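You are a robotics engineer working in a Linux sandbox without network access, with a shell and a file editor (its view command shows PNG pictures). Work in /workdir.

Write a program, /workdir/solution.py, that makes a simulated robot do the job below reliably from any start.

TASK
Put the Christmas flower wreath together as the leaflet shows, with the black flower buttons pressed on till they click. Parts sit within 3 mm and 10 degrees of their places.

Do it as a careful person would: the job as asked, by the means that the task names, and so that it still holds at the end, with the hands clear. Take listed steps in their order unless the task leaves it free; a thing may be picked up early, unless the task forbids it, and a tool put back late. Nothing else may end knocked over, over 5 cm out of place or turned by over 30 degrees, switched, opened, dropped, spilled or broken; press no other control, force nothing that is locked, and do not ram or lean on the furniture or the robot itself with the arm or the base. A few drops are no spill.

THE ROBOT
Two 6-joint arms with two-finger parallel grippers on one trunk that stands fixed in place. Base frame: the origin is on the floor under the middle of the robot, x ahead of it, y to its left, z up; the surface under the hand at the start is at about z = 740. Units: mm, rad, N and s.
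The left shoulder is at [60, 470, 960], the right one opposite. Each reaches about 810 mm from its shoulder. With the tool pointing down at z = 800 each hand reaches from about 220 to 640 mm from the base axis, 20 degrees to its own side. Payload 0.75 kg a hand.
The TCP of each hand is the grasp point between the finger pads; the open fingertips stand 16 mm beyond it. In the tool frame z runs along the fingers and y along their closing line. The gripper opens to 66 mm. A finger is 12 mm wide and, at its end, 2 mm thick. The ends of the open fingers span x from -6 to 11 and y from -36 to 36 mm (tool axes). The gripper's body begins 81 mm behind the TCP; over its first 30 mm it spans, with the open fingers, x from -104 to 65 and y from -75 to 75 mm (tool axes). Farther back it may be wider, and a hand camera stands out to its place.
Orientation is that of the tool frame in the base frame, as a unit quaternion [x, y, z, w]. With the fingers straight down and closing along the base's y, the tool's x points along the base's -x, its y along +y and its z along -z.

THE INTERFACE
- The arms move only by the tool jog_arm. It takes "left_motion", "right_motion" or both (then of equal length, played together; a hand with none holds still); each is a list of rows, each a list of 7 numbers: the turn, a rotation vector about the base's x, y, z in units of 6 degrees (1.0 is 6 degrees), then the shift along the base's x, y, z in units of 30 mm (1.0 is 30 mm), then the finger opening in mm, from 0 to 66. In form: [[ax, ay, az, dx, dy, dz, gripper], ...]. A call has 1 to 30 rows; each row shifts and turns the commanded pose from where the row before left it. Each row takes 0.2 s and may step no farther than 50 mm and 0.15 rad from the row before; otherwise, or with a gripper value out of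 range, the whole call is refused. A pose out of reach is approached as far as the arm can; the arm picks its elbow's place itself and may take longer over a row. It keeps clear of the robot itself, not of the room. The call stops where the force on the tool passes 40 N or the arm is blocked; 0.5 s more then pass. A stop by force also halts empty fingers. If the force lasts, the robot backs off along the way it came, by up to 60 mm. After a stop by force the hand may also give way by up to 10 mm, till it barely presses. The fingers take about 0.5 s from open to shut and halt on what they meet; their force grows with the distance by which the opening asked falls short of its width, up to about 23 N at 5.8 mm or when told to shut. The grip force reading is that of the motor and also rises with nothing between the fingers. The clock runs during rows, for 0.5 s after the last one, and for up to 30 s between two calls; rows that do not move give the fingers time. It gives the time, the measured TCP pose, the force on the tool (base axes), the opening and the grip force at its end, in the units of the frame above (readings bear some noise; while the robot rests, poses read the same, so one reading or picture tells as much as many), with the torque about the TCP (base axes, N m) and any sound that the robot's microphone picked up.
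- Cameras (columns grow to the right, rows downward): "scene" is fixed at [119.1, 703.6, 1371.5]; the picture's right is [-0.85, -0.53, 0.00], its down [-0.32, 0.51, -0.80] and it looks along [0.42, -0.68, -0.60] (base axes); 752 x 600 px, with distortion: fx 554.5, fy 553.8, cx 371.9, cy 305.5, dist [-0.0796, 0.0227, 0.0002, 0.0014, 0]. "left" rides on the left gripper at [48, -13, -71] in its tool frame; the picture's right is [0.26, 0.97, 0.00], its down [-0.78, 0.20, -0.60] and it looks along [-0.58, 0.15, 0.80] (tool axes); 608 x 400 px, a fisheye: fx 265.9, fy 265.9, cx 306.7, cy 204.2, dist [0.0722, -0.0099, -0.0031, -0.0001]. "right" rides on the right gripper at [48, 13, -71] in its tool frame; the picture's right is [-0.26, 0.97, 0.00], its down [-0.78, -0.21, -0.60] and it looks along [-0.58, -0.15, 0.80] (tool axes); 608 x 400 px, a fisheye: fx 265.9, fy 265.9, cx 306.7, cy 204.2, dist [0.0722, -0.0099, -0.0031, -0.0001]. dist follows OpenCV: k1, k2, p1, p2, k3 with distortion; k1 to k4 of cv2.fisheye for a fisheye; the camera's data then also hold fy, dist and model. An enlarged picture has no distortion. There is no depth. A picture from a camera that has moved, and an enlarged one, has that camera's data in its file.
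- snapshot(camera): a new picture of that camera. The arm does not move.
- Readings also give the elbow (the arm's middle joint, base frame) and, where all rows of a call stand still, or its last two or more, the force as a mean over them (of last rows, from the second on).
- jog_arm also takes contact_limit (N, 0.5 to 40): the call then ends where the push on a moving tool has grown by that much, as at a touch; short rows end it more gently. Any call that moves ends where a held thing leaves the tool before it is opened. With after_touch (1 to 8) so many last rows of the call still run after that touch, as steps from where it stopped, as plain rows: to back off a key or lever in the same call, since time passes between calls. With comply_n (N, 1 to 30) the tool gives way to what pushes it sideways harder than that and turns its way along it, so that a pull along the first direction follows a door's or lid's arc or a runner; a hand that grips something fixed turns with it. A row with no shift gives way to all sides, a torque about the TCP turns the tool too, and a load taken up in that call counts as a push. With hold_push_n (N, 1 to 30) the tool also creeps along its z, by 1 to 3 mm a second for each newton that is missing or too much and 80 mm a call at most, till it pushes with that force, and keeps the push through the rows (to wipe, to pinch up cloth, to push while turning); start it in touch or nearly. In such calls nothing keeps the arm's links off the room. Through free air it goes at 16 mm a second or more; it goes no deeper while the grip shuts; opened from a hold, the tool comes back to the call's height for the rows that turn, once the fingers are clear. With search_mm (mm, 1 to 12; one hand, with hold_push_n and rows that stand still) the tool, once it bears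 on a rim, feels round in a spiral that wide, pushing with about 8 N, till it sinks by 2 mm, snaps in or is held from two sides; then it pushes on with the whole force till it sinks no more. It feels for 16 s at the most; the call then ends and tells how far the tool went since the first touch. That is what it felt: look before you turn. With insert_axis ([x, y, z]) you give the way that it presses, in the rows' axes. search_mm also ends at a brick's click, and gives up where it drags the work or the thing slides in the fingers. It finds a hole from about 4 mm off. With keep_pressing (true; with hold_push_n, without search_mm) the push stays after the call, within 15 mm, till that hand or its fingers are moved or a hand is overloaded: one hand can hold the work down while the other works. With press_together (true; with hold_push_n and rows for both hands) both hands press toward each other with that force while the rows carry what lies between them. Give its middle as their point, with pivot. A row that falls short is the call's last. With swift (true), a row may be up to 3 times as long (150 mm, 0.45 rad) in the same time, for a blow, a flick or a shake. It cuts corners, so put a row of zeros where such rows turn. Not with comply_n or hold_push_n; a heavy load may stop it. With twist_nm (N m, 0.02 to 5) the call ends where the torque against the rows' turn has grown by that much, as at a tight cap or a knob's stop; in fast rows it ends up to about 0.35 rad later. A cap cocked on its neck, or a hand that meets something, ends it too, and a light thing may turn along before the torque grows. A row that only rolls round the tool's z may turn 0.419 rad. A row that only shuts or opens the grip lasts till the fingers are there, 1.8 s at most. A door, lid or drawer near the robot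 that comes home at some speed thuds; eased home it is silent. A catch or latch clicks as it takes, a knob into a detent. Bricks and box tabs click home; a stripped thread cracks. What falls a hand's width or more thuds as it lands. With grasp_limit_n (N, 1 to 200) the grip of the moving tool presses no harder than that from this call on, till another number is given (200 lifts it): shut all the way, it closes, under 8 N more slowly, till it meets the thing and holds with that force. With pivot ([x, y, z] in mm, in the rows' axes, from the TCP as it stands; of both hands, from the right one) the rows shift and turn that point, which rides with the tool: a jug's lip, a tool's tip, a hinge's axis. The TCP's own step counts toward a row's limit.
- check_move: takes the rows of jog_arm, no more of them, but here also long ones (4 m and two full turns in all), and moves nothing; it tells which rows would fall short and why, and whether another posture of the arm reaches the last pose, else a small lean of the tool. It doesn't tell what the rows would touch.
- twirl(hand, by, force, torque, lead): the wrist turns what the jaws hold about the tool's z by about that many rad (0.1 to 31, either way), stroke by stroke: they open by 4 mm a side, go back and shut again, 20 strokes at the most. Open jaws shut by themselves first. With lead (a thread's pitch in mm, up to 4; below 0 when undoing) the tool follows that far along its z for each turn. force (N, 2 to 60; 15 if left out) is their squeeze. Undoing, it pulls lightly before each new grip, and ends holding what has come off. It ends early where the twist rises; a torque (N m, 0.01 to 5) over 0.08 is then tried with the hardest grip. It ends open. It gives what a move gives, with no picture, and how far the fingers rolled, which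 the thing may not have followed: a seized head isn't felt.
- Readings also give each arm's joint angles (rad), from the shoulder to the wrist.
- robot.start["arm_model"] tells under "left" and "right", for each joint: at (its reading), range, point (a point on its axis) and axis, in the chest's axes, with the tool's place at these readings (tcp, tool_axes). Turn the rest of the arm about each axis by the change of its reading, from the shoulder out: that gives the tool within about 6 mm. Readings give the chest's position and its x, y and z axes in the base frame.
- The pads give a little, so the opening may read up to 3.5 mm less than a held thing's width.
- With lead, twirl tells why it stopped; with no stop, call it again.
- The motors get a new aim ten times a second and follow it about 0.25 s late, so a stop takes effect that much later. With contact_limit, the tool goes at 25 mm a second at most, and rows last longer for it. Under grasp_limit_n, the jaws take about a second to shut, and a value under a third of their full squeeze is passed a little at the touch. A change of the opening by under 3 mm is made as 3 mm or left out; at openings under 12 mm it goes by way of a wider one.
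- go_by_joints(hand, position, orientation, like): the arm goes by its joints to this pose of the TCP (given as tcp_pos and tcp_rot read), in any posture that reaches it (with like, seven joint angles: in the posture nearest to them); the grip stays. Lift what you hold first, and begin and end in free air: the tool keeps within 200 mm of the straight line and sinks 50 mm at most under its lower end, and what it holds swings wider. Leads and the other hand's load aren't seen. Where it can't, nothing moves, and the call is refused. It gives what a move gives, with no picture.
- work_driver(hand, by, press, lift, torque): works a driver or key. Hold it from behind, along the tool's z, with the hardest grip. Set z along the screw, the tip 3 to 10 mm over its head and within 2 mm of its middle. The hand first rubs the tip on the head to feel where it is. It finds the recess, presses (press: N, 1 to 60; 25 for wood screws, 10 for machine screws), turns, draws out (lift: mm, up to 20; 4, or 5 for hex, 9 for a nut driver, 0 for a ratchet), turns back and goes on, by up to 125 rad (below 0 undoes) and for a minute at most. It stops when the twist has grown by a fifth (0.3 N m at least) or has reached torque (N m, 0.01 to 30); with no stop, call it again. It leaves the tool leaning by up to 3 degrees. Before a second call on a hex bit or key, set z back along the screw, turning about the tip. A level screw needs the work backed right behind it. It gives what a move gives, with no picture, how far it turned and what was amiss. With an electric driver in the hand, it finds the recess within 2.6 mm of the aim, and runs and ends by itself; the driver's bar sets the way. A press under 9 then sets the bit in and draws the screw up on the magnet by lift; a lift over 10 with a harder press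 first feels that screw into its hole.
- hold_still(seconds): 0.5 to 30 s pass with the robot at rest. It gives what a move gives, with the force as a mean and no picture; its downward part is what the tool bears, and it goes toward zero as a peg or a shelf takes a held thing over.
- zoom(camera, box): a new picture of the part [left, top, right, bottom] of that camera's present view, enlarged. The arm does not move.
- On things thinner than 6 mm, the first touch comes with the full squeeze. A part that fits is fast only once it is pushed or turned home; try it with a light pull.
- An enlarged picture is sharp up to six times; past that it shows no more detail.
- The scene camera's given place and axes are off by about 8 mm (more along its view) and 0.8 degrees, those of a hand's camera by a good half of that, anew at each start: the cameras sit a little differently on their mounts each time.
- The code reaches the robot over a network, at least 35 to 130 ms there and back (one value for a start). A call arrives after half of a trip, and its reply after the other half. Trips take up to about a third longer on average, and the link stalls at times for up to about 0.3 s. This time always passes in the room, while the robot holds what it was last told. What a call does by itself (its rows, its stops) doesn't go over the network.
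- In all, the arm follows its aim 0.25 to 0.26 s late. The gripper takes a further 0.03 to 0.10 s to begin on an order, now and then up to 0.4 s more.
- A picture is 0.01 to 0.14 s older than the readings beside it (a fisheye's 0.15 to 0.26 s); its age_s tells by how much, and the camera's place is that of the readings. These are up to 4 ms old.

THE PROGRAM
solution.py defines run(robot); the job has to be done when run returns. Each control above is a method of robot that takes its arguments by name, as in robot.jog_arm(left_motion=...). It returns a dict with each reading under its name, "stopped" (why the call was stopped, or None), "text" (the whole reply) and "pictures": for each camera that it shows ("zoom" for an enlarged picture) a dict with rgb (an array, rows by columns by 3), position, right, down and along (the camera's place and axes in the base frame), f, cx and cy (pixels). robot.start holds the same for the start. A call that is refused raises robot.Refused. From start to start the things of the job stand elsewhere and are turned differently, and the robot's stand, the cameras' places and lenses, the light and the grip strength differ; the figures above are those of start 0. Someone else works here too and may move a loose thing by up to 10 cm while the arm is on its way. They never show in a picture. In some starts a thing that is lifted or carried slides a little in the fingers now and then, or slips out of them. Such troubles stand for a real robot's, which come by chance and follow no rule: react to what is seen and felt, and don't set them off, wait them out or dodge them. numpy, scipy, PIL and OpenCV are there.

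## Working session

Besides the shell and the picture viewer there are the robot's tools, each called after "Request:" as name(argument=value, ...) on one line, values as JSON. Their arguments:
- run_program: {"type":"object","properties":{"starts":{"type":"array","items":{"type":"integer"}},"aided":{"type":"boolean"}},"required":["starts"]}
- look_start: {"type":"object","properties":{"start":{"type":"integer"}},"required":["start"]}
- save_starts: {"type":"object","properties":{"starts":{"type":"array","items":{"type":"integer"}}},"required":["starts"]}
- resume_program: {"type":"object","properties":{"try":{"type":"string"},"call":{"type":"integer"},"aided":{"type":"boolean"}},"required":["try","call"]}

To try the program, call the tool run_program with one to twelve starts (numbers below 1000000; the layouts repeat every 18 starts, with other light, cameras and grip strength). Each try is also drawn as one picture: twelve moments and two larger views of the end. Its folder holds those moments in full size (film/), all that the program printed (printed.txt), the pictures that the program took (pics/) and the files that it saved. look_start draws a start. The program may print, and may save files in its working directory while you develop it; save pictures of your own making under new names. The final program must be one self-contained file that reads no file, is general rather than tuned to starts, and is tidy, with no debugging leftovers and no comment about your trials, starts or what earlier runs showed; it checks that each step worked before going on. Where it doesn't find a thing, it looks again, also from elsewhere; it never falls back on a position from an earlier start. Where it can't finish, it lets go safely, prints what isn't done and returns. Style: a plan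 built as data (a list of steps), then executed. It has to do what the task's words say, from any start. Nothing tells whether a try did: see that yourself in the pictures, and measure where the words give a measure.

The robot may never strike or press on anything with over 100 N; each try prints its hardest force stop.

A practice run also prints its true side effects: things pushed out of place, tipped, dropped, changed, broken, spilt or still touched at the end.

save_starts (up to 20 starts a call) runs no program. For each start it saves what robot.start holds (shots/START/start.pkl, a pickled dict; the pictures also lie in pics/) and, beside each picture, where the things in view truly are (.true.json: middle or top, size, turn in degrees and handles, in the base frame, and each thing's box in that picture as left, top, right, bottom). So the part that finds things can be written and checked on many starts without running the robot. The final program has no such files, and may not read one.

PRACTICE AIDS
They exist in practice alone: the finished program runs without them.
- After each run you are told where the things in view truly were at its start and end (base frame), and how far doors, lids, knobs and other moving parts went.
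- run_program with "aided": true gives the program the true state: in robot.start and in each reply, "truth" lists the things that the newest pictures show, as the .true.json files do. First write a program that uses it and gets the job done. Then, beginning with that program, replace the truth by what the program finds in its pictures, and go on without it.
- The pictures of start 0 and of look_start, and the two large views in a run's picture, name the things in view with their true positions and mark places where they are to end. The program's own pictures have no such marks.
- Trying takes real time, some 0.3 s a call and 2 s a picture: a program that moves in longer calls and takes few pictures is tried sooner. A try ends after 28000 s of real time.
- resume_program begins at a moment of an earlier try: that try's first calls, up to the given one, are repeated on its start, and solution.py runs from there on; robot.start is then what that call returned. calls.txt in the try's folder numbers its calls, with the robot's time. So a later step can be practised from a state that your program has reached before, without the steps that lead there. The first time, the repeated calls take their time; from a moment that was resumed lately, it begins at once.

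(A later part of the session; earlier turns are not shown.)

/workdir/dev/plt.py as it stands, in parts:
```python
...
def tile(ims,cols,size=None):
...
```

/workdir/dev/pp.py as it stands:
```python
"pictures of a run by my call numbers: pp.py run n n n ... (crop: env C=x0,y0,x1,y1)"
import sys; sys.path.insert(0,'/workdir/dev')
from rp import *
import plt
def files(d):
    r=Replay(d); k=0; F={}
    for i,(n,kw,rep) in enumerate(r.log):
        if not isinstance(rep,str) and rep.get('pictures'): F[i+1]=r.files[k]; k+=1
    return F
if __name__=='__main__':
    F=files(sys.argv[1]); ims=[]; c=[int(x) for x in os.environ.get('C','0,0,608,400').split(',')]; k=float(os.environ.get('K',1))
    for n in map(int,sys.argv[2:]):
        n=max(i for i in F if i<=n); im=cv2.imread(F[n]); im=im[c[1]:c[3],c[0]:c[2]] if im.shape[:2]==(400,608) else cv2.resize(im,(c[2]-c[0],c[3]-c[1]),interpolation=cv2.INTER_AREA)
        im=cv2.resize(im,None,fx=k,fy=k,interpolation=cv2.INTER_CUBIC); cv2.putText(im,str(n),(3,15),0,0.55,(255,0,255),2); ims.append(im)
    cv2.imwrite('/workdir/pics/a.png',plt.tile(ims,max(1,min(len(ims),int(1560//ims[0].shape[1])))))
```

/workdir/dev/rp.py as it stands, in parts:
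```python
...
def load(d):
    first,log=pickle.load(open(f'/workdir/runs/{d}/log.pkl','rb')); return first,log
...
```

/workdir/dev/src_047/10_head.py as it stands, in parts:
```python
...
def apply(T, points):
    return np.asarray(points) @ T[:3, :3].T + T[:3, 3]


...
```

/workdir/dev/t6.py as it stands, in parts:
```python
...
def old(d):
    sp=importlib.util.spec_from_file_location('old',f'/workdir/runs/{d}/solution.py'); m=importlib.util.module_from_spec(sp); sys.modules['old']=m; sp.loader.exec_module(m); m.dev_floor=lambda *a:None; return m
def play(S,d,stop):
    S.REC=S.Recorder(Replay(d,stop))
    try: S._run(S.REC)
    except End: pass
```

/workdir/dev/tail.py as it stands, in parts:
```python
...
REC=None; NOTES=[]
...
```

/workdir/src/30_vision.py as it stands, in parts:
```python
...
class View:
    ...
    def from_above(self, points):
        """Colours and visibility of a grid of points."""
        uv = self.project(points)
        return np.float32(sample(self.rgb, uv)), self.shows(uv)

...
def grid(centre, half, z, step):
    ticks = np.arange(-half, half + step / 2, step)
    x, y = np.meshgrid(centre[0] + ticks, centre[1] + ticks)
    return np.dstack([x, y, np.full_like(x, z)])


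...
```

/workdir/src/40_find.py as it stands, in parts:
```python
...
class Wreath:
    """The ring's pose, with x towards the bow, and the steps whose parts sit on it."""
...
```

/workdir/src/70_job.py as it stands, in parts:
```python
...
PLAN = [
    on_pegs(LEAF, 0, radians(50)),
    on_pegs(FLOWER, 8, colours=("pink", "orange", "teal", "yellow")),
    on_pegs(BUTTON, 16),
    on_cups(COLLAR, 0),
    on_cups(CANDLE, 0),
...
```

```bash
cd /workdir && cat dev/mp.py; python3 dev/mp.py 050 521:383,402,393,422; awk -F'[][ ]' '$2>=440 && $2<=640' runs/050_start521/notes.txt | grep -E 'see|pose cost|STEP|gap|set down|at grip' | grep -v held | cut -c1-160
```

```text
"mp.py batch start:n,n start:n ... -> pics/a.png"
import sys; sys.path.insert(0,'/workdir/dev')
from pp import *
ims=[]
for a in sys.argv[2:]:
    s,ns=a.split(':'); F=files(f'{sys.argv[1]}_start{s}')
    for n in map(int,ns.split(',')):
        n=max(i for i in F if i<=n); im=cv2.resize(cv2.imread(F[n]),(608,400),interpolation=cv2.INTER_AREA); cv2.putText(im,s+' '+str(n),(3,15),0,0.55,(255,0,255),2); ims.append(im)
cv2.imwrite('/workdir/pics/a.png',plt.tile(ims,2))
[456 726] STEP button None [ -0.  -97.5  16.    0.    0.  -90. ] 461.64
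[456 726] pose cost 13.71 -0.26
[460 734] see [273.71 553.37 736.16   0.61   1.62   1.35] 0.84 [0.16 0.13 0.31 0.01 0.01 0.12]
[460 734] pose cost 5.34 None
[464 741] see [279.39 559.95 739.95   1.48  -0.29   3.51] 0.81 [0.08 0.1  0.3  0.01 0.01 0.09]
[464 741] pose cost 2.05 None
[468 751] at grip [-0.66  1.14 -1.56] [ 2.24 -0.1  -1.9 ] 0.78
[472 759] at grip [ 0.07 -0.38  0.08] [ 2.18 -0.09 -1.78] 0.76
[473 760] gap 15.00
[493 787] STEP button None [ 0.  97.5 16.   0.   0.  90. ] 529.09
[493 787] pose cost 1.15 None
[497 792] see [328.83 527.84 739.87   0.86  -0.8  -11.07] 0.78 [0.1  0.09 0.3  0.01 0.01 0.09]
[497 792] pose cost 6.14 None
[501 799] see [329.76 526.92 740.22   1.15   0.44   2.47] 0.88 [0.06 0.08 0.29 0.01 0.01 0.09]
[501 799] pose cost 2.47 None
[504 806] at grip [-1.4   2.25 -0.28] [2.1 0.8 1.6] 0.80
[506 809] at grip [ 0.75 -0.35 -1.15] [1.85 0.43 2.17] 0.84
[507 811] gap 14.10
[549 872] band gap 51.50
[558 881] STEP button None [-97.5   0.   16.    0.    0.  180. ] 525.82
[558 881] pose cost 0.11 None
[562 887] see [547.23 305.62 740.22  -0.14  -0.84 -12.28] 0.88 [0.1  0.05 0.27 0.01 0.01 0.08]
[562 887] pose cost 0.20 None
[566 896] at grip [1.82 0.1  0.59] [ 0.19 -1.21  0.27] 0.73
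[567 898] gap 15.00
[598 945] STEP collar None [68.94 68.94  0.    0.    0.   45.  ] 536.06
[598 945] pose cost 0.65 None
[601 951] see [ 314.53 -291.53  755.7    -0.08   -0.66    6.61] 0.72 [0.26 0.09 0.49 0.01 0.01 0.  ]
[601 951] pose cost 0.69 None
[603 954] at grip [ 0.29 -0.87 -0.94] [-0.44 -0.63 -0.42] 0.76
[604 955] gap 47.40
```

View /workdir/pics/a.png

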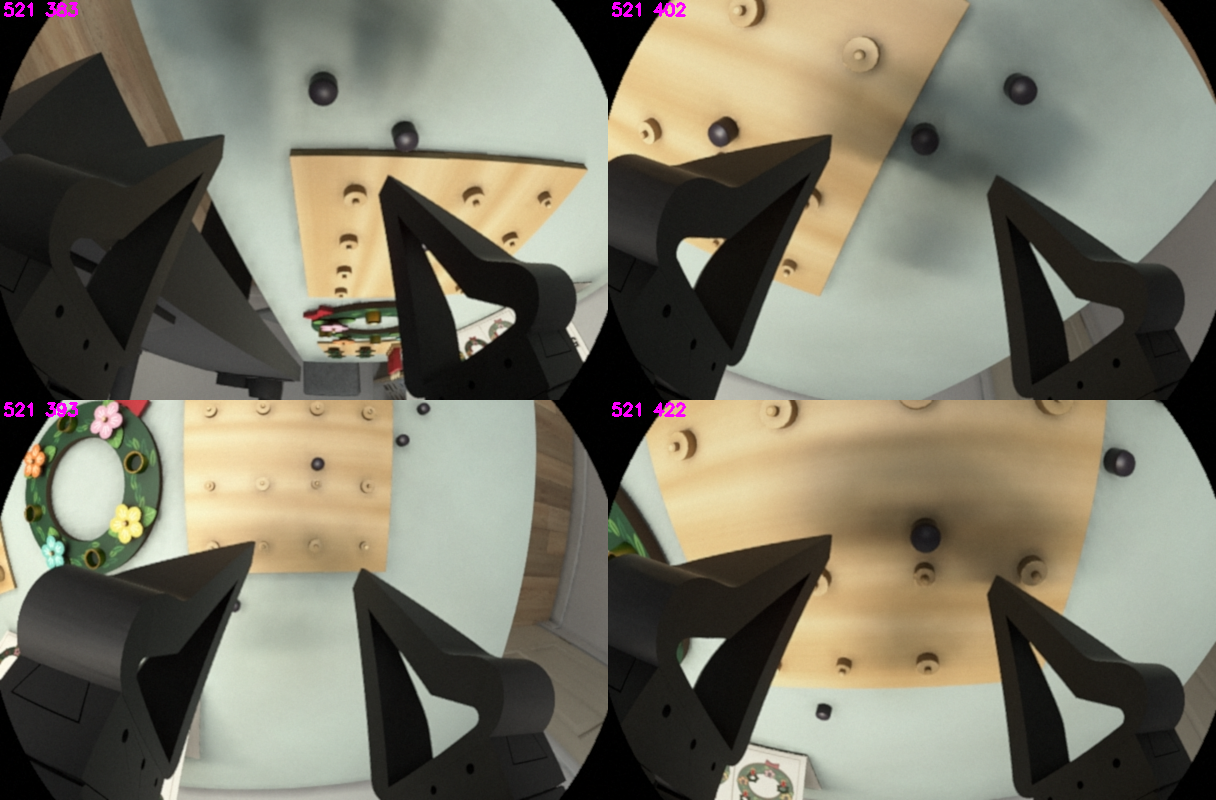

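```bash
cd /workdir && python3 - <<'E'
import pickle,numpy as np
first,log=pickle.load(open('runs/050_start521/log.pkl','rb'))
for n in list(range(380,389))+list(range(399,408))+list(range(457,475))+list(range(494,508)):
    name,k,r=log[n-1]
    if name in('jog_arm','go_by_joints'):
        print(n,name,len(k.get('left_motion',[])),r['left_tcp_pos'],r['left_wrist_force'],np.round(r['left_joint angles'],2),(r['stopped'] or '')[:30])
print(log[384][2]['text'][:900])
E
```

```text
381 jog_arm 23 [278.5, 555.1, 820.0] [9.0, 3.9, -4.2] [-0.57  0.09  0.    2.42  0.32  0.83 -2.62] 
382 go_by_joints 0 [278.0, 556.6, 819.7] [4.8, 1.8, -2.2] [-0.58  0.09  0.    2.42  0.32  0.83 -2.63] 
385 jog_arm 12 [286.8, 557.4, 767.7] [-3.2, -1.1, 7.5] [-0.42  0.2   0.    2.53  0.16  0.39 -2.09] stopped in row 12 (left hand):
386 jog_arm 3 [287.6, 557.8, 767.6] [-0.3, -0.6, 3.4] [-0.42  0.2   0.    2.53  0.16  0.38 -2.09] 
387 jog_arm 5 [287.0, 557.4, 806.1] [-1.4, -1.4, -8.3] [-0.42  0.04  0.    2.52  0.12  0.54 -2.05] 
388 jog_arm 24 [365.4, 94.8, 993.9] [-13.5, 16.0, -7.0] [ 0.85  0.62  0.    0.89  0.09  1.83 -0.  ] 
400 jog_arm 21 [328.2, 520.0, 809.1] [4.4, 0.4, 3.1] [-0.22  0.11  0.    2.4   0.09  0.61 -0.01] 
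401 go_by_joints 0 [328.0, 520.0, 809.0] [3.3, 0.3, 2.1] [-0.22  0.11  0.    2.4   0.09  0.61 -0.01] 
404 jog_arm 10 [333.7, 530.8, 763.1] [-6.3, 0.5, 33.4] [-0.26  0.29  0.    2.39  0.14  0.45 -0.06] 
405 jog_arm 9 [333.9, 530.4, 763.6] [1.7, 1.2, 5.6] [-0.25  0.29  0.    2.39  0.12  0.45 -0.03] stopped in row 9 (left hand): 
406 jog_arm 3 [333.9, 531.1, 763.8] [2.8, 2.0, 3.0] [-0.26  0.28  0.    2.39  0.12  0.45 -0.03] 
407 jog_arm 5 [332.3, 530.5, 801.2] [-1.1, -1.3, -8.6] [-0.26  0.15  0.    2.38  0.09  0.59 -0.01] 
457 jog_arm 30 [286.5, 538.5, 819.5] [8.5, 0.4, -2.6] [-0.16  0.06  0.    2.44 -0.22  0.78  2.38] 
458 go_by_joints 0 [286.3, 538.6, 819.5] [8.9, 0.9, -2.7] [-0.16  0.06  0.    2.44 -0.22  0.78  2.38] 
461 jog_arm 17 [276.1, 558.4, 805.8] [3.7, -1.0, 5.6] [-0.44  0.03  0.    2.54  0.11  0.55  0.29] 
462 go_by_joints 0 [275.9, 558.3, 805.7] [1.4, 0.0, 5.1] [-0.44  0.03  0.    2.54  0.11  0.55  0.29] 
465 jog_arm 10 [283.4, 564.7, 758.6] [4.2, 0.2, 5.5] [-0.45  0.24  0.    2.53  0.16  0.36  0.27] 
466 jog_arm 10 [283.9, 563.6, 758.6] [3.8, -0.5, 5.6] [-0.44  0.24  0.    2.53  0.18  0.36  0.25] 
467 jog_arm 10 [282.1, 564.4, 759.7] [3.8, -0.1, 5.6] [-0.45  0.24  0.    2.53  0.15  0.37  0.28] 
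469 jog_arm 10 [280.2, 565.9, 757.6] [1.4, -0.6, 5.8] [-0.46  0.24  0.    2.53  0.16  0.36  0.23] 
470 jog_arm 10 [280.0, 565.6, 758.1] [0.9, -0.2, 6.0] [-0.46  0.24  0.    2.53  0.15  0.36  0.23] 
471 jog_arm 10 [281.4, 566.2, 757.7] [0.3, 0.6, 5.6] [-0.46  0.24  0.    2.53  0.16  0.36  0.23] 
473 jog_arm 3 [281.8, 566.6, 757.5] [2.8, 1.7, 10.6] [-0.46  0.24  0.    2.53  0.17  0.36  0.22] 
474 jog_arm 6 [283.6, 569.5, 794.2] [-1.7, -0.9, -9.7] [-0.46  0.1   0.    2.52  0.12  0.5   0.28] 
494 jog_arm 18 [329.0, 520.9, 810.0] [3.1, 0.1, 4.1] [-0.22  0.11  0.    2.4   0.09  0.62 -0.01] 
495 go_by_joints 0 [328.8, 520.9, 809.9] [2.0, 0.5, 4.4] [-0.22  0.11  0.    2.4   0.09  0.62 -0.01] 
498 jog_arm 15 [329.8, 533.5, 810.0] [-4.7, -2.7, 3.3] [-0.28  0.12  0.    2.39  0.11  0.62  1.3 ] 
499 go_by_joints 0 [329.9, 533.6, 810.1] [-6.7, -1.1, 4.3] [-0.28  0.12  0.    2.39  0.11  0.62  1.3 ] 
502 jog_arm 10 [330.0, 533.0, 757.6] [3.6, 0.6, 4.0] [-0.27  0.3   0.    2.4   0.15  0.42  1.22] 
503 jog_arm 10 [329.9, 532.8, 758.3] [2.2, -0.4, 5.6] [-0.27  0.3   0.    2.4   0.14  0.43  1.23] 
505 jog_arm 10 [327.6, 535.5, 759.4] [0.6, -0.6, 5.9] [-0.28  0.3   0.    2.4   0.13  0.44  1.26] 
507 jog_arm 3 [328.5, 535.7, 759.2] [1.6, 0.9, 8.6] [-0.28  0.3   0.    2.4   0.13  0.43  1.26] 
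time_s: 613.1
left_tcp_pos: [286.8, 557.4, 767.7]
left_tcp_rot: [0.691, 0.722, 0.0, 0.033]
left_wrist_force: [-3.2, -1.1, 7.5]
left_moment: [0.17, 0.03, 0.09]
left_finger_gap: 27.8
left_gripper_force: 1.3
left_joint angles: [-0.417, 0.201, 0.0, 2.531, 0.157, 0.389, -2.091]
left_elbow: [167.8, 517.8, 1241.8]
right_tcp_pos: [302.5, -471.2, 1000.7]
right_tcp_rot: [0.0, 0.999, 0.041, -0.013]
right_wrist_force: [-0.1, 0.4, 0.5]
right_moment: [0.01, -0.01, 0.0]
right_finger_gap: 65.9
right_gripper_force: 0.1
right_joint angles: [-0.072, -0.344, 0.0, 2.126, 0.082, 1.393, -0.089]
right_elbow: [14.9, -467.0, 1263.1]
left joints allow a turn about the tool's z of: [0.873, -5.061]
chest position: [-0.2, -0.1, 960.1]
chest axes: [[1.0, 0.0, 0.0002], [0.0, 1.0, 0.0003], [-0.0002, -0.0003, 1.0]]
stops so far: 1, the hardest at 41 N
stopped in row 12 (left hand): the force on the tool passed its limit 
```

```bash
cd /workdir && awk -F'[][ ]' '$2>=545 && $2<=640' runs/050_start517/notes.txt | grep -v -E '\] (ring|ways|found (flower|collar|candle)|CHECK|REVIEW)' | cut -c1-170 | head -60; python3 - <<'E'
import pickle,numpy as np
first,log=pickle.load(open('runs/050_start517/log.pkl','rb'))
for n in (187,336,338,560,593):
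    name,k,r=log[n-1]
    print(n,name,len(k.get('left_motion',[])),r['left_tcp_pos'],r['left_wrist_force'],np.round(r['left_joint angles'],2),[(a,r[a]) for a in r if 'reach' in a])
print(first['arm_model']['left']['range'])
E
```

```text
[553 816] twist 0.78 -0.19 [0.79 1.69 1.92 0.32]
[553 816] blind [170.91  18.52]
[556 820] plan -33.81 0 7 1060 -28.25 left [17.85  1.22 -1.57]
[560 827] STOP jog_arm None ['left hand out of reach, approached as far as the arm can']
[560 827] land [-0.6  -0.25  9.54 11.23 -0.02 -0.8 ] [ 0.47  0.4  -0.37  2.45 -1.34  0.55]
[560 827] TROUBLE the hand was stopped on its way down
[568 839] found button None [401.27 305.83 741.81  -0.16   0.09   0.04] 1.00
[571 842] found button None [551.75 145.24 739.27  -0.17  -0.06  -0.45] 1.00
[586 862] twist 0.59 -0.04 [0.65 1.45 2.14 0.27]
[586 862] blind [118.97  -3.45]
[589 866] plan -32.31 0 7 1333 -27.40 left [31.6   9.44 -1.57]
[593 872] STOP jog_arm None ['left hand out of reach, approached as far as the arm can']
[593 872] land [ 0.39 -0.12  9.96  6.55  1.78 -0.06] [ 0.23  0.3   2.03  6.95 -1.34  0.23]
[593 872] TROUBLE the hand was stopped on its way down
[601 884] found button None [401.14 306.41 742.04  -0.16   0.09  -0.12] 1.00
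[604 887] found button None [551.26 144.77 739.37  -0.16  -0.06  -0.82] 1.00
[604 887] found button None [387.74  67.76 750.65   0.02   0.     0.48] 0.99
[619 907] twist 0.55 0.05 [0.79 1.63 2.21 0.11]
[619 907] blind [121.01 -11.2 ]
[622 911] plan -32.45 0 7 1258 -25.67 left [31.64  9.32  0.  ]
[626 920] land [ 0.01 -0.27 -3.08 -5.99  0.36 -1.61] [ 0.39  0.25  4.43  9.57 -0.63  0.2 ]
[627 922] land [ 0.78  0.56 -1.47 -4.48 -1.13  2.32] [ 0.39  0.14  3.2   7.17 -0.49 -0.44]
[628 924] band gap 51.40
[629 925] slid [369.25 -11.03 754.03   0.3    0.26 -34.31] [374.87 -11.2  -32.79] 51.40
[631 927] slid [374.04 -11.9  754.27   0.02   0.37 -33.88] [374.87 -11.2  -32.79] 51.40
[635 930] plan -33.86 0 7 593 -27.63 left [13.31  8.88 -1.57]
[639 938] land [-0.44 -0.23 -1.93 -1.16  2.08 -0.49] [ 0.71  0.37  2.61  5.38 -0.94  0.49]
[640 939] band gap 51.40
187 jog_arm 7 [237.7, -23.9, 754.9] [6.7, -20.6, -7.5] [ 1.25  0.88  0.    1.21 -0.07  1.08  0.01] [('left hand out of reach, approached as far as the arm can', "row 2 (row 2: the arm would meet the robot's body; short by 3.0 mm and 0.035 rad)")]
336 jog_arm 7 [258.2, 18.6, 758.4] [-3.3, 11.2, 1.2] [ 1.19  0.78  0.    1.4  -0.09  0.99 -0.74] [('left hand out of reach, approached as far as the arm can', "row 4 (row 4: the arm would meet the robot's body; short by 4.0 mm and 0.035 rad)")]
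338 jog_arm 5 [257.7, 18.3, 758.3] [-1.8, 9.4, 1.3] [ 1.19  0.78  0.    1.4  -0.09  0.99 -0.74] [('left hand out of reach, approached as far as the arm can', "row 1 (row 1: the arm would meet the robot's body; short by 13.0 mm and 0.087 rad)")]
560 jog_arm 10 [249.7, 3.6, 766.1] [0.7, -3.7, 4.2] [ 1.22  0.8   0.    1.34 -0.1   1.03 -0.44] [('left hand out of reach, approached as far as the arm can', "row 7 (row 7: the arm would meet the robot's body; short by 4.0 mm and 0.0 rad)")]
593 jog_arm 10 [250.3, 2.8, 766.6] [0.4, -3.5, 3.3] [ 1.22  0.8   0.    1.34 -0.09  1.04 -0.45] [('left hand out of reach, approached as far as the arm can', "row 6 (row 6: the arm would meet the robot's body; short by 4.0 mm and 0.0 rad)")]
[[-3.05433, 3.05433], [-1.81514, 1.22173], [0.0, 0.0], [0.03491, 3.10669], [-3.05433, 3.05433], [-1.8326, 2.19911], [-3.05433, 3.05433]]
```

```bash
cd /workdir && awk -F'[][ ]' '$2>=425 && $2<=680' runs/050_start504/notes.txt | grep -v -E '\] (land|ways|colour|found|sink|pose cost)' | cut -c1-150 | awk '!/\] ring/ || NR%4==0' | head -120
```

```text
[427 625] held [-0.85  2.01 -1.8   0.62  8.32 53.45] 0.88 gap 44.60
[427 625] misfit [-0.39  0.39 19.99] [0.4  0.07 0.11]
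[430 628] held [-0.92  2.03 -1.69  0.64  8.47 53.49] 0.87 gap 44.60
[430 628] misfit [-0.32 -0.41 12.96] [0.15 0.24 0.03]
[434 632] held [-0.82  1.93 -1.86  0.1   8.36 53.28] 0.87 gap 44.60
[434 632] ring [ 417.07  -12.23  753.97   -0.07   -0.05 -104.55] q 0.68 156 marks 47 108 [0.17 0.13 0.25 0.19 0.34 0.2 ]
[437 637] held [-0.9   2.02 -1.7   0.67  8.41 53.43] 0.87 gap 44.60
[437 637] misfit [ 0.73 -0.53 21.19] [0.38 0.07 0.04]
[441 645] held [-0.85  2.04 -1.76  0.74  8.35 53.42] 0.87 gap 44.60
[441 645] misfit [-0.39 -0.21 20.37] [ 0.12 -0.18 -0.19]
[446 651] held [-0.87  2.   -1.66  0.66  8.19 53.41] 0.86 gap 44.60
[446 651] ring [ 416.51  -12.11  754.18   -0.05   -0.01 -104.49] q 0.67 136 marks 48 103 [0.15 0.11 0.16 0.18 0.2  0.16]
[446 651] misfit [0.16 0.69 0.39] [ 0.14 -0.19 -0.31]
[449 654] CHECK flower [ 0.24 -0.51  0.66 -0.79 -0.13 -0.35] 0.89 185
[449 654] STEP flower teal [-97.5   0.    8.    0.    0.  180. ] 543.64
[452 659] see [475.26 273.27 756.27   0.37   1.05   4.63] 0.84 [0.24 0.11 0.5  0.01 0.01 0.  ]
[454 661] at grip [-1.21  0.26 -1.55] [-0.08  0.56 -0.12] 0.89
[456 664] at grip [-0.53 -0.54 -1.39] [-0.01  0.09  0.03] 0.90
[457 666] gap 44.50
[461 671] held [-0.66 -1.6  -3.01  0.06  0.42 19.2 ] 0.83 gap 44.50
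[464 677] held [-0.74 -1.62 -2.85  0.    0.43 19.24] 0.83 gap 44.50
[464 677] ring [ 416.58  -10.84  754.08   -0.12    0.05 -104.12] q 0.57 134 marks 40 114 [0.15 0.11 0.17 0.24 0.29 0.28]
[464 677] misfit [-0.39  0.3  20.23] [ 0.09 -0.1   0.05]
[468 681] held [-0.77 -1.65 -2.74 -0.01  0.26 19.26] 0.82 gap 44.50
[468 681] misfit [0.04 0.7  7.86] [-0.17 -0.17  0.1 ]
[472 685] held [-0.59 -1.58 -3.13  0.07  0.38 19.2 ] 0.86 gap 44.50
[474 687] held [-0.73 -1.61 -2.86 -0.01  0.44 19.28] 0.85 gap 44.50
[474 687] ring [ 416.98  -10.79  753.99   -0.06   -0.   -104.  ] q 0.59 139 marks 41 114 [0.14 0.11 0.17 0.23 0.29 0.28]
[474 687] misfit [ 0.01  0.08 20.05] [ 0.02  0.02 -0.02]
[478 692] held [-0.78 -1.65 -2.75 -0.01  0.6  19.25] 0.82 gap 44.50
[478 692] misfit [0.24 0.58 7.76] [ 0.07 -0.08 -0.02]
[482 696] held [-0.62 -1.56 -3.12  0.13  0.83 19.24] 0.84 gap 44.50
[486 704] held [-0.8  -1.65 -2.8  -0.2   1.06 19.27] 0.85 gap 44.50
[486 704] ring [ 417.13  -10.84  754.09   -0.05   -0.01 -103.95] q 0.59 143 marks 43 118 [0.14 0.11 0.16 0.23 0.29 0.27]
[486 704] misfit [-0.04  0.   20.97] [0.48 0.23 0.  ]
[489 707] held [-0.88 -1.65 -2.69 -0.12  1.3  19.3 ] 0.83 gap 44.50
[489 707] misfit [-1.11  0.56 13.33] [0.71 0.19 0.18]
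[493 710] held [-0.8  -1.62 -2.86 -0.05  1.36 19.26] 0.83 gap 44.50
[495 713] held [-0.9  -1.63 -2.67 -0.06  1.41 19.36] 0.83 gap 44.50
[495 713] ring [ 417.07  -10.9   753.9     0.1    -0.02 -104.15] q 0.56 135 marks 38 116 [0.15 0.12 0.18 0.25 0.31 0.3 ]
[495 713] misfit [-0.28  0.13 20.8 ] [0.28 0.05 0.05]
[499 717] held [-0.92 -1.66 -2.59 -0.17  1.37 19.29] 0.81 gap 44.50
[499 717] misfit [0.75 0.49 7.82] [-0.14  0.02  0.1 ]
[503 721] held [-0.76 -1.59 -2.91  0.1   1.41 19.29] 0.84 gap 44.50
[507 729] held [-0.87 -1.63 -2.72 -0.1   1.42 19.32] 0.85 gap 44.50
[507 729] ring [ 417.1   -10.9   753.87   -0.04   -0.01 -104.12] q 0.58 142 marks 41 118 [0.14 0.11 0.16 0.24 0.28 0.28]
[507 729] misfit [ 0.17  0.26 20.53] [ 0.01  0.15 -0.02]
[510 732] held [-1.   -1.66 -2.6  -0.21  2.6  19.32] 0.82 gap 44.50
[510 732] misfit [ 0.24  0.18 13.76] [0.95 0.2  0.06]
[514 736] held [-0.86 -1.55 -2.84  0.18  2.72 19.41] 0.83 gap 44.50
[516 739] held [-1.05 -1.66 -2.53 -0.16  2.96 19.32] 0.83 gap 44.50
[516 739] ring [ 417.06  -11.11  753.87   -0.02    0.01 -104.11] q 0.57 140 marks 42 117 [0.15 0.11 0.17 0.25 0.3  0.3 ]
[516 739] misfit [-0.06  0.09 21.76] [0.14 0.15 0.23]
[520 743] held [-1.04 -1.68 -2.45 -0.27  2.81 19.34] 0.85 gap 44.50
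[520 743] misfit [0.09 1.43 7.71] [-0.16  0.19  0.13]
[521 744] TROUBLE the flower does not go on
[531 758] spot (370+510j) 70.94
[531 758] set down -2.81 [370.92 511.66 742.62   0.    -2.81   0.  ] [370.   510.   740.12  -0.     0.    19.33]
[547 785] ring [ 416.91  -10.77  754.06   -0.06   -0.13 -103.53] q 0.61 349 marks 114 289 [0.16 0.14 0.32 0.4  0.4  0.23]
[559 805] REVIEW
[559 805] CHECK flower [ 0.07 -0.48  0.85 -0.19 -0.03 -0.11] 0.85 109
[559 805] CHECK leaf pair [-0.48  1.    0.27 -0.11  0.11 -0.57] 0.13 29
[559 805] CHECK flower [-0.41 -0.33  0.48  0.44 -0.66 -0.67] 0.61 52
[559 805] CHECK flower [-0.41 -0.47  0.23 -0.18 -0.38 -0.54] 0.60 132
[562 808] CHECK leaf pair [-1.75  1.44 -0.6  -0.06 -0.14  4.05] 0.13 26
[565 810] CHECK leaf pair [-0.47  0.18  0.01 -0.04  0.    2.34] 0.06 12
[568 813] CHECK leaf pair [-2.29  2.17  0.07 -0.2   0.03  3.55] 0.12 26
[568 813] TROUBLE the leaf pair does not sit in its place
[585 838] REVIEW
[585 838] CHECK flower [-0.08 -0.48  0.95  0.   -0.05 -0.14] 0.87 107
[585 838] CHECK flower [-0.56 -0.14  0.64  0.48 -0.75 -0.57] 0.63 54
[585 838] CHECK flower [-0.39 -0.18  0.18 -0.4  -0.28 -0.72] 0.60 133
[585 838] STEP leaf pair None [ -97.5    0.     0.     0.     0.  -130. ] 541.48
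[588 843] slid? 0.57 0.61
[588 843] see [436.54  80.52 762.9    2.95  -3.71  42.36] 0.57 [0.22 0.23 0.64 0.02 0.02 0.  ]
[590 846] at grip [ 0.58  0.69 -0.86] [ 4.6  -4.54  0.38] 0.62
[591 847] gap 19.40
[595 854] slid? 0.56 0.57
[595 854] held [ 1.52  0.06 -2.6   0.55 -7.51  0.79] 0.56 gap 19.40
[599 862] held [ 1.22  0.12 -2.51  0.5  -7.7   5.73] 0.63 gap 19.40
[599 862] misfit [-0.35  0.12 28.76] [-0.26  0.05  4.9 ]
[602 867] held [ 1.24  0.11 -2.54  0.68 -7.7   5.69] 0.63 gap 19.40
[602 867] ring [ 416.24   -9.68  753.81   -0.06   -0.15 -103.76] q 0.73 150 marks 64 109 [0.12 0.08 0.16 0.24 0.18 0.16]
[602 867] misfit [-0.28 -0.06 28.03] [ 0.29 -0.01 -0.17]
[608 874] slid? 0.56 0.57
[608 874] held [ 1.1   0.22 -2.14  0.41 -7.42  6.25] 0.56 gap 19.30
[608 874] ring [ 416.02   -9.77  753.96    0.04   -0.06 -103.73] q 0.72 112 marks 59 88 [0.12 0.08 0.26 0.32 0.27 0.19]
[608 874] misfit [0.31 0.42 0.67] [0.09 0.32 0.39]
[611 878] CHECK leaf pair [-0.57 -0.28  0.99  0.2  -0.62  0.27] 0.58 118
[614 881] ring [ 416.39  -10.98  754.45   -0.02    0.15 -103.56] q 0.63 266 marks 107 229 [0.13 0.13 0.19 0.29 0.26 0.16]
[614 881] REVIEW
[614 881] CHECK flower [-0.03 -0.57  1.11 -0.1  -0.07 -0.34] 0.86 111
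[614 881] CHECK flower [ 0.  0.  0. -0. -0.  0.] 0.00 0
[614 881] CHECK flower [-0.39 -0.26  0.52 -0.35 -0.3  -0.93] 0.60 56
[614 881] CHECK leaf pair [-0.57 -0.1   0.71 -0.15 -0.17  0.26] 0.56 123
[617 884] CHECK flower [-0.81 -0.94  1.22  0.72 -0.41 -0.53] 0.78 163
[617 884] STEP flower teal [-97.5   0.    8.    0.    0.  180. ] 540.66
[620 891] see [371.37 511.03 740.65  -0.27   0.43  19.36] 0.79 [0.26 0.12 0.54 0.01 0.01 0.  ]
[624 899] at grip [-1.  -0.1 -0.9] [-0.7   0.17 -0.15] 0.83
[625 900] gap 45.00
[629 908] held [-0.86 -1.62 -2.35 -0.19  0.58 19.87] 0.84 gap 44.50
[633 916] held [-0.92 -1.64 -2.25 -0.3   0.65 19.87] 0.83 gap 44.50
[633 916] misfit [ 0.3  -0.26 20.81] [ 0.13  0.33 -0.08]
[638 921] held [-0.94 -1.67 -2.17 -0.4   0.67 19.8 ] 0.84 gap 44.50
[638 921] misfit [-0.69 -0.03  1.01] [ 0.11  0.51 -0.17]
[641 924] ring [ 416.61   -9.92  754.43   -0.04    0.   -103.55] q 0.59 169 marks 60 150 [0.13 0.1  0.14 0.16 0.27 0.17]
[641 924] CHECK flower [ 0.56  0.38  1.15  0.37 -0.82  0.  ] 0.83 172
[644 927] REVIEW
[644 927] CHECK flower [ 0.   -0.46  1.04 -0.   -0.16 -0.27] 0.86 114
[644 927] CHECK flower [-0.2  -0.05  0.13  0.2  -0.2  -0.55] 0.86 29
[644 927] CHECK flower [-0.5  -0.41  0.4  -0.29 -0.46 -0.67] 0.58 127
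[644 927] CHECK flower [ 0.08  0.83  0.97 -0.61 -0.01  0.03] 0.78 165
[647 930] ring [ 415.91  -10.54  753.89    0.01   -0.03 -103.56] q 0.63 187 marks 66 144 [0.13 0.16 0.2  0.22 0.27 0.19]
[647 930] CHECK flower [-0.89 -0.89  1.31  0.71 -0.18 -0.36] 0.81 179
[647 930] STEP button None [ -0.  -97.5  16.    0.    0.  -90. ] 526.84
[651 936] see [466.1  337.28 756.1   -0.38  -1.36  -2.44] 0.77 [0.09 0.07 0.25 0.01 0.01 0.08]
[654 943] at grip [-1.29  0.14 -0.64] [-0.39 -1.27 -2.61] 0.78
[655 945] gap 14.60
[660 951] held [-0.75  0.38 -4.18  0.05 -0.97 10.87] 0.72 gap 14.60
[666 962] held [-0.76  0.37 -4.17  0.1  -1.03 10.58] 0.64 gap 14.60
```

```bash
cd /workdir && awk -F'[][ ]' '$2<=465' runs/050_start504/notes.txt | grep -E 'STEP|plan|slid |band|CHECK leaf|REVIEW' | cut -c1-150 | tail -52; cat dev/pp.py
```

```text
[80 116] slid [ 461.09   -6.59  752.39   -0.58    0.09 -127.7 ] [ 461.13   -5.8  -126.76] 50.60
[82 118] slid [ 435.63   11.24  753.58   -0.51   -0.16 -109.39] [ 434.62   10.84 -108.01] 49.50
[91 133] plan -38.41 2 7 0 inf None 0
[91 133] STEP leaf pair None [ -0.  -97.5   0.    0.    0.  -40. ] 517.31
[126 186] CHECK leaf pair [ 0.69 -0.07  0.24  0.56  0.96  0.7 ] 0.58 114
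[126 186] STEP leaf pair None [ -97.5    0.     0.     0.     0.  -130. ] 541.54
[152 229] CHECK leaf pair [-0.35 -0.18  1.    0.11 -0.84  0.19] 0.54 108
[170 250] plan -25.37 0 7 1238 -19.73 left [16.68 29.56 -1.83]
[175 259] band gap 51.30
[176 261] slid [ 431.03    0.99  753.64    0.      0.14 -126.3 ] [ 431.19    0.86 -126.84] 51.50
[178 263] slid [ 435.71   -4.41  754.03   -0.1    -0.1  -147.88] [ 435.97   -3.96 -147.84] 51.50
[180 265] slid [ 440.85   -7.32  754.11    0.03    0.12 -168.07] [ 440.74   -8.78 -168.84] 51.50
[182 268] slid [445.3  -14.02 753.49   0.06   0.   170.69] [445.52 -13.61 170.16] 51.50
[184 270] slid [446.86 -19.71 754.87   0.04  -0.01 148.9 ] [450.3  -18.43 149.16] 51.50
[186 271] slid [448.11 -19.53 755.47  -0.02  -0.   148.57] [450.3  -18.43 149.16] 51.50
[190 275] plan -31.15 1 7 26 -26.97 left [35.65  2.97 -1.05]
[196 288] band gap 51.50
[197 290] slid [436.3  -15.22 753.81  -0.05   0.09 129.14] [436.42 -15.26 128.56] 50.60
[199 292] slid [426.17  -9.9  754.02   0.09   0.07 109.94] [425.77  -9.9  108.56] 49.70
[201 293] slid [412.76  -4.46 752.91   0.44   0.15  89.8 ] [415.11  -4.54  88.56] 50.00
[205 297] plan -36.26 2 7 0 inf None 0
[205 297] STEP leaf pair None [97.5  0.   0.   0.   0.  50. ] 515.71
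[229 331] CHECK leaf pair [ 0.49 -0.26  0.98 -0.09 -0.57 -0.05] 0.61 119
[229 331] STEP leaf pair None [  0.   97.5   0.    0.    0.  140. ] 547.57
[255 370] CHECK leaf pair [0.08 0.44 0.51 0.02 0.97 0.42] 0.54 106
[258 375] REVIEW
[258 375] CHECK leaf pair [ 0.18  0.4  -0.18 -0.22 -0.02 -0.74] 0.67 21
[258 375] CHECK leaf pair [ 0.  0.  0.  0. -0. -0.] 0.00 0
[258 375] CHECK leaf pair [ 0.48 -0.3   0.17 -0.13 -0.03 -0.29] 0.55 103
[258 375] CHECK leaf pair [0.11 0.27 0.57 0.13 0.68 0.56] 0.55 111
[261 378] CHECK leaf pair [ 0.22  0.3   0.46 -0.62  0.27 -2.08] 0.52 108
[264 381] CHECK leaf pair [-0.56  0.45  1.15 -0.04  0.47 -0.19] 0.54 115
[264 381] STEP flower pink [97.5  0.   8.   0.   0.   0. ] 515.71
[320 458] STEP flower orange [ 0.  97.5  8.   0.   0.  90. ] 547.89
[360 519] plan -23.03 0 7 1709 -18.24 left [-26.48 -29.98   0.79]
[365 528] band gap 51.50
[366 530] slid [432.74 -17.57 753.8    0.25  -0.15 115.59] [433.15 -19.15 116.17] 51.10
[368 532] slid [446.78 -32.94 753.94  -0.05   0.09 137.68] [448.96 -31.4  138.67] 51.10
[372 536] plan -28.72 0 7 345 -19.06 right [17.2   4.92  2.09]
[382 556] band gap 51.30
[383 558] slid [441.69 -38.81 754.17  -0.2   -0.1  155.72] [438.83 -36.01 156.47] 50.20
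[385 560] slid [437.03 -31.74 754.17  -0.19  -0.04 179.5 ] [ 435.78  -34.14 -179.53] 50.20
[387 562] slid [ 431.62  -29.82  753.63   -0.11    0.05 -156.43] [ 432.73  -32.27 -155.53] 50.20
[389 564] slid [ 428.76  -30.36  752.85   -0.24    0.43 -132.36] [ 429.68  -30.39 -131.53] 50.20
[391 566] slid [ 426.45  -27.56  752.84   -0.35    0.22 -108.25] [ 426.64  -28.52 -107.53] 50.20
[401 584] plan -34.24 0 7 26 -28.39 left [-23.43  -5.19   0.  ]
[406 594] band gap 51.50
[407 595] slid [ 416.77  -12.82  754.67   -0.27    0.09 -103.06] [ 418.39  -10.79 -102.6 ] 50.40
[409 596] slid [ 419.    -10.41  753.87    0.24    0.03 -103.68] [ 418.39  -10.79 -102.6 ] 50.20
[413 601] plan -36.24 2 7 0 inf None 0
[413 601] STEP flower yellow [ -0.  -97.5   8.    0.    0.  -90. ] 527.57
[449 654] STEP flower teal [-97.5   0.    8.    0.    0.  180. ] 543.64
"pictures of a run by my call numbers: pp.py run n n n ... (crop: env C=x0,y0,x1,y1)"
import sys; sys.path.insert(0,'/workdir/dev')
from rp import *
import plt
def files(d):
    r=Replay(d); k=0; F={}
    for i,(n,kw,rep) in enumerate(r.log):
        if not isinstance(rep,str) and rep.get('pictures'): F[i+1]=r.files[k]; k+=1
    return F
if __name__=='__main__':
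    F=files(sys.argv[1]); ims=[]; c=[int(x) for x in os.environ.get('C','0,0,608,400').split(',')]; k=float(os.environ.get('K',1))
    for n in map(int,sys.argv[2:]):
        n=max(i for i in F if i<=n); im=cv2.imread(F[n]); im=im[c[1]:c[3],c[0]:c[2]] if im.shape[:2]==(400,608) else cv2.resize(im,(c[2]-c[0],c[3]-c[1]),interpolation=cv2.INTER_AREA)
        im=cv2.resize(im,None,fx=k,fy=k,interpolation=cv2.INTER_CUBIC); cv2.putText(im,str(n),(3,15),0,0.55,(255,0,255),2); ims.append(im)
    cv2.imwrite('/workdir/pics/a.png',plt.tile(ims,max(1,min(len(ims),int(1560//ims[0].shape[1])))))
```

```bash
cd /workdir && python3 dev/mp.py 050 504:461,468,562,588
```

```text
(no output)
```

View /workdir/pics/a.png

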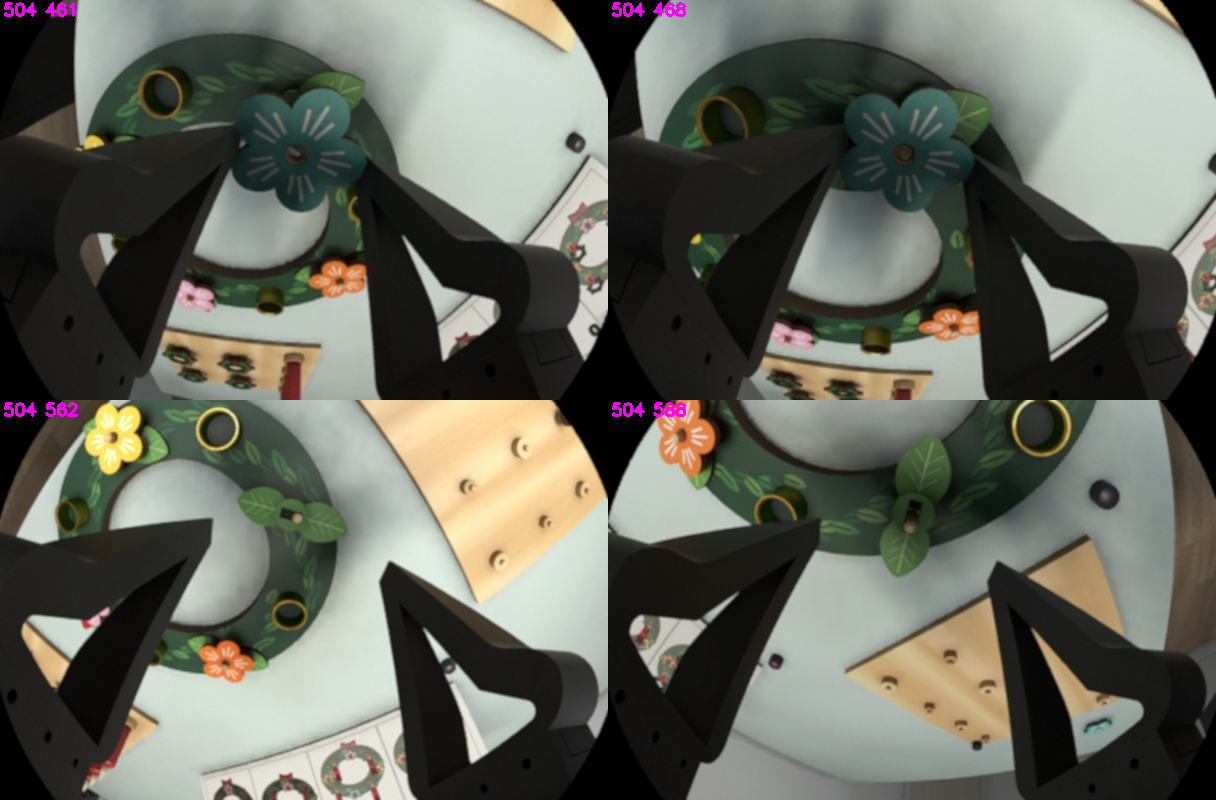

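```bash
cd /workdir && python3 dev/mp.py 050 504:363,367,372,381,384,392,395,405; ls runs/050_start504/pics | sed -n '95,135p' | tr '\n' ' '
```

```text
1052_right.json 1052_right.png 1055_right.json 1055_right.png 1059_right.json 1059_right.png 1064_right.json 1064_right.png 1067_right.json 1067_right.png 1069_right.json 1069_right.png 1074_right.json 1074_right.png 1077_right.json 1077_right.png 1080_right.json 1080_right.png 1082_right.json 1082_right.png 1087_right.json 1087_right.png 1091_right.json 1091_right.png 1096_right.json 1096_right.png 1099_right.json 1099_right.png 1102_right.json 1102_right.png 1104_right.json 1104_right.png 1109_right.json 1109_right.png 110_left.json 110_left.png 1114_right.json 1114_right.png 1119_right.json 1119_right.png 1122_right.json 
```

View /workdir/pics/a.png

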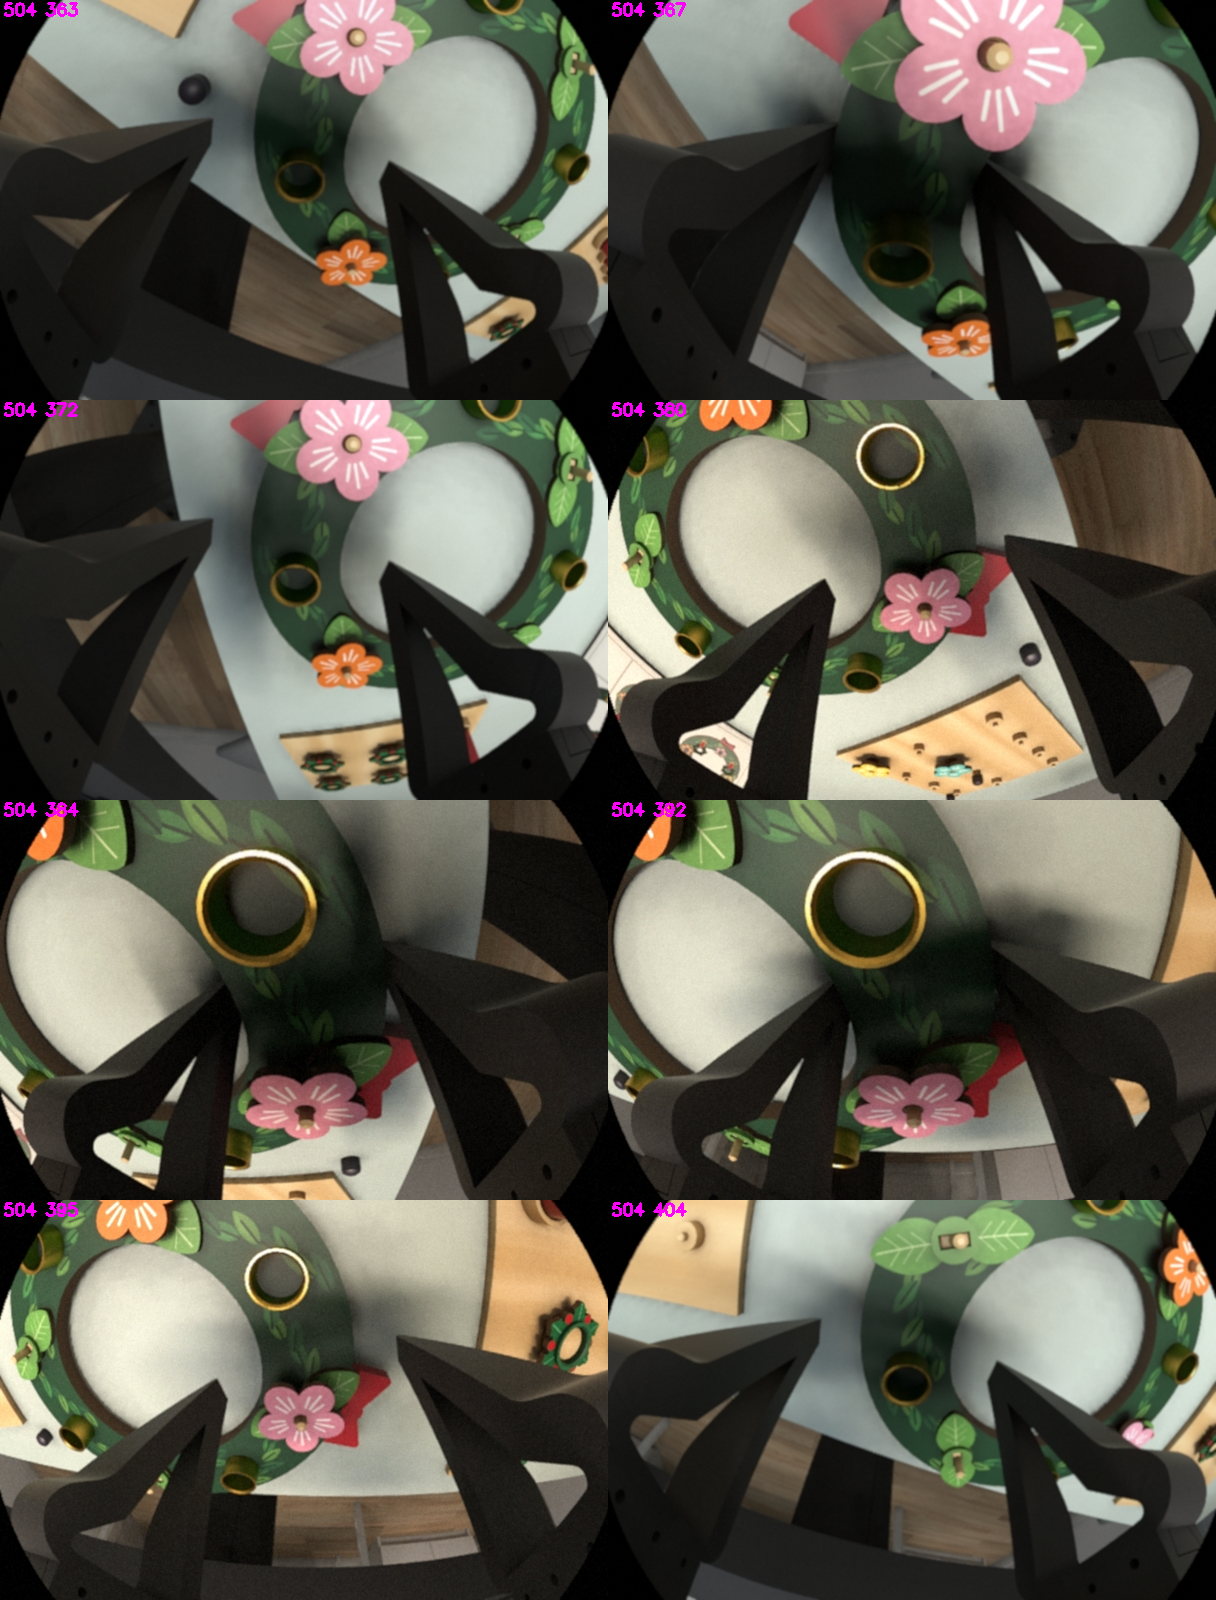

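```bash
cd /workdir && cat dev/rp.py | head -60; cat dev/t6.py | head -50
```

```text
"replay helpers"
import pickle,cv2,numpy as np,glob,sys,os
sys.path[:0]=['/workdir','/workdir/dev']
class End(BaseException): pass
class Refused(Exception): pass
def load(d):
    first,log=pickle.load(open(f'/workdir/runs/{d}/log.pkl','rb')); return first,log
def pic(f,meta):
    p=dict(meta); p['rgb']=cv2.imread(f)[:,:,::-1].copy(); return p
class Replay:
    Refused=Refused
    def __init__(s,d,stop=None,base=0):
        s.d=d; s.start,s.log=load(d); s.i=0; s.stop=stop or len(s.log); s.k=0
        n=sum(len(r.get('pictures') or ()) for _,_,r in s.log if not isinstance(r,str))
        s.files=sorted(glob.glob(f'/workdir/runs/{d}/pics/*.png'),key=lambda f:int(os.path.basename(f).split('_')[0]))[-n:]
    def __getattr__(s,name):
        def call(**k):
            if s.i>=s.stop: raise End()
            n,kk,r=s.log[s.i]; s.i+=1
            if n!=name: print('DIVERGED at',s.i,n,name); raise End()
            if isinstance(r,str): raise Refused(r)
            r=dict(r)
            if r.get('pictures'): r['pictures']={c:pic(s.files[s.k],m) for c,m in r['pictures'].items()}; s.k+=1
            return r
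        return call
def draw(S,v,model,T,im=None,k=1,col=(255,0,255)):
    if im is None: im=cv2.resize(v.rgb[:,:,::-1],None,fx=k,fy=k,interpolation=cv2.INTER_CUBIC)
    E=model(S.apply(S.inv(T),v.T[:3,3])); uv=v.project(S.apply(T,E[:,:3])); ok=(E[:,12]>0)&v.shows(uv)
    for u in (uv[ok]+.5)*k-.5: cv2.circle(im,(int(u[0]*16),int(u[1]*16)),11,col,-1,cv2.LINE_AA,4)
    return im
import sys; sys.path.insert(0,'/workdir/dev')
from rp import *
import plt, importlib.util
np.set_printoptions(suppress=True,precision=2,linewidth=170)
def old(d):
    sp=importlib.util.spec_from_file_location('old',f'/workdir/runs/{d}/solution.py'); m=importlib.util.module_from_spec(sp); sys.modules['old']=m; sp.loader.exec_module(m); m.dev_floor=lambda *a:None; return m
def play(S,d,stop):
    S.REC=S.Recorder(Replay(d,stop))
    try: S._run(S.REC)
    except End: pass
```

```bash
cd /workdir && cat > dev/t23.py <<'E'
"top views of a seat through a run: t23.py run k from to"
from t6 import *
d=sys.argv[1]; k=int(sys.argv[2]); a,b=map(int,sys.argv[3:5]); S=old(d); ims=[]
iss=S.Wreath.is_sound
def sound(self,view,found,*x,**y):
    ok=iss(self,view,found,*x,**y)
    if ok and S.REC.n>=a:
        seat=found.T@S.PLAN[0][k].seat
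        if S.REC.n<b+1:
            pts=S.apply(seat,S.grid((0,0),50,6,0.5)); im,seen=view.from_above(pts)
            if seen.mean()>0.5:
                im=np.uint8(im[::-1,:,::-1]).copy(); cv2.drawMarker(im,(100,100),(255,0,255),0,8)
                for x in(23,177): cv2.drawMarker(im,(x,100),(255,0,255),0,8)
                cv2.putText(im,str(S.REC.n),(3,15),0,0.55,(255,0,255),2); ims.append(im)
    return ok
S.Wreath.is_sound=sound
play(S,d,b)
cv2.imwrite('/workdir/pics/a.png',plt.tile(ims,7))
E
cd dev && python3 t23.py 050_start504 2 255 415 | tail -2
```

```text
(no output)
```

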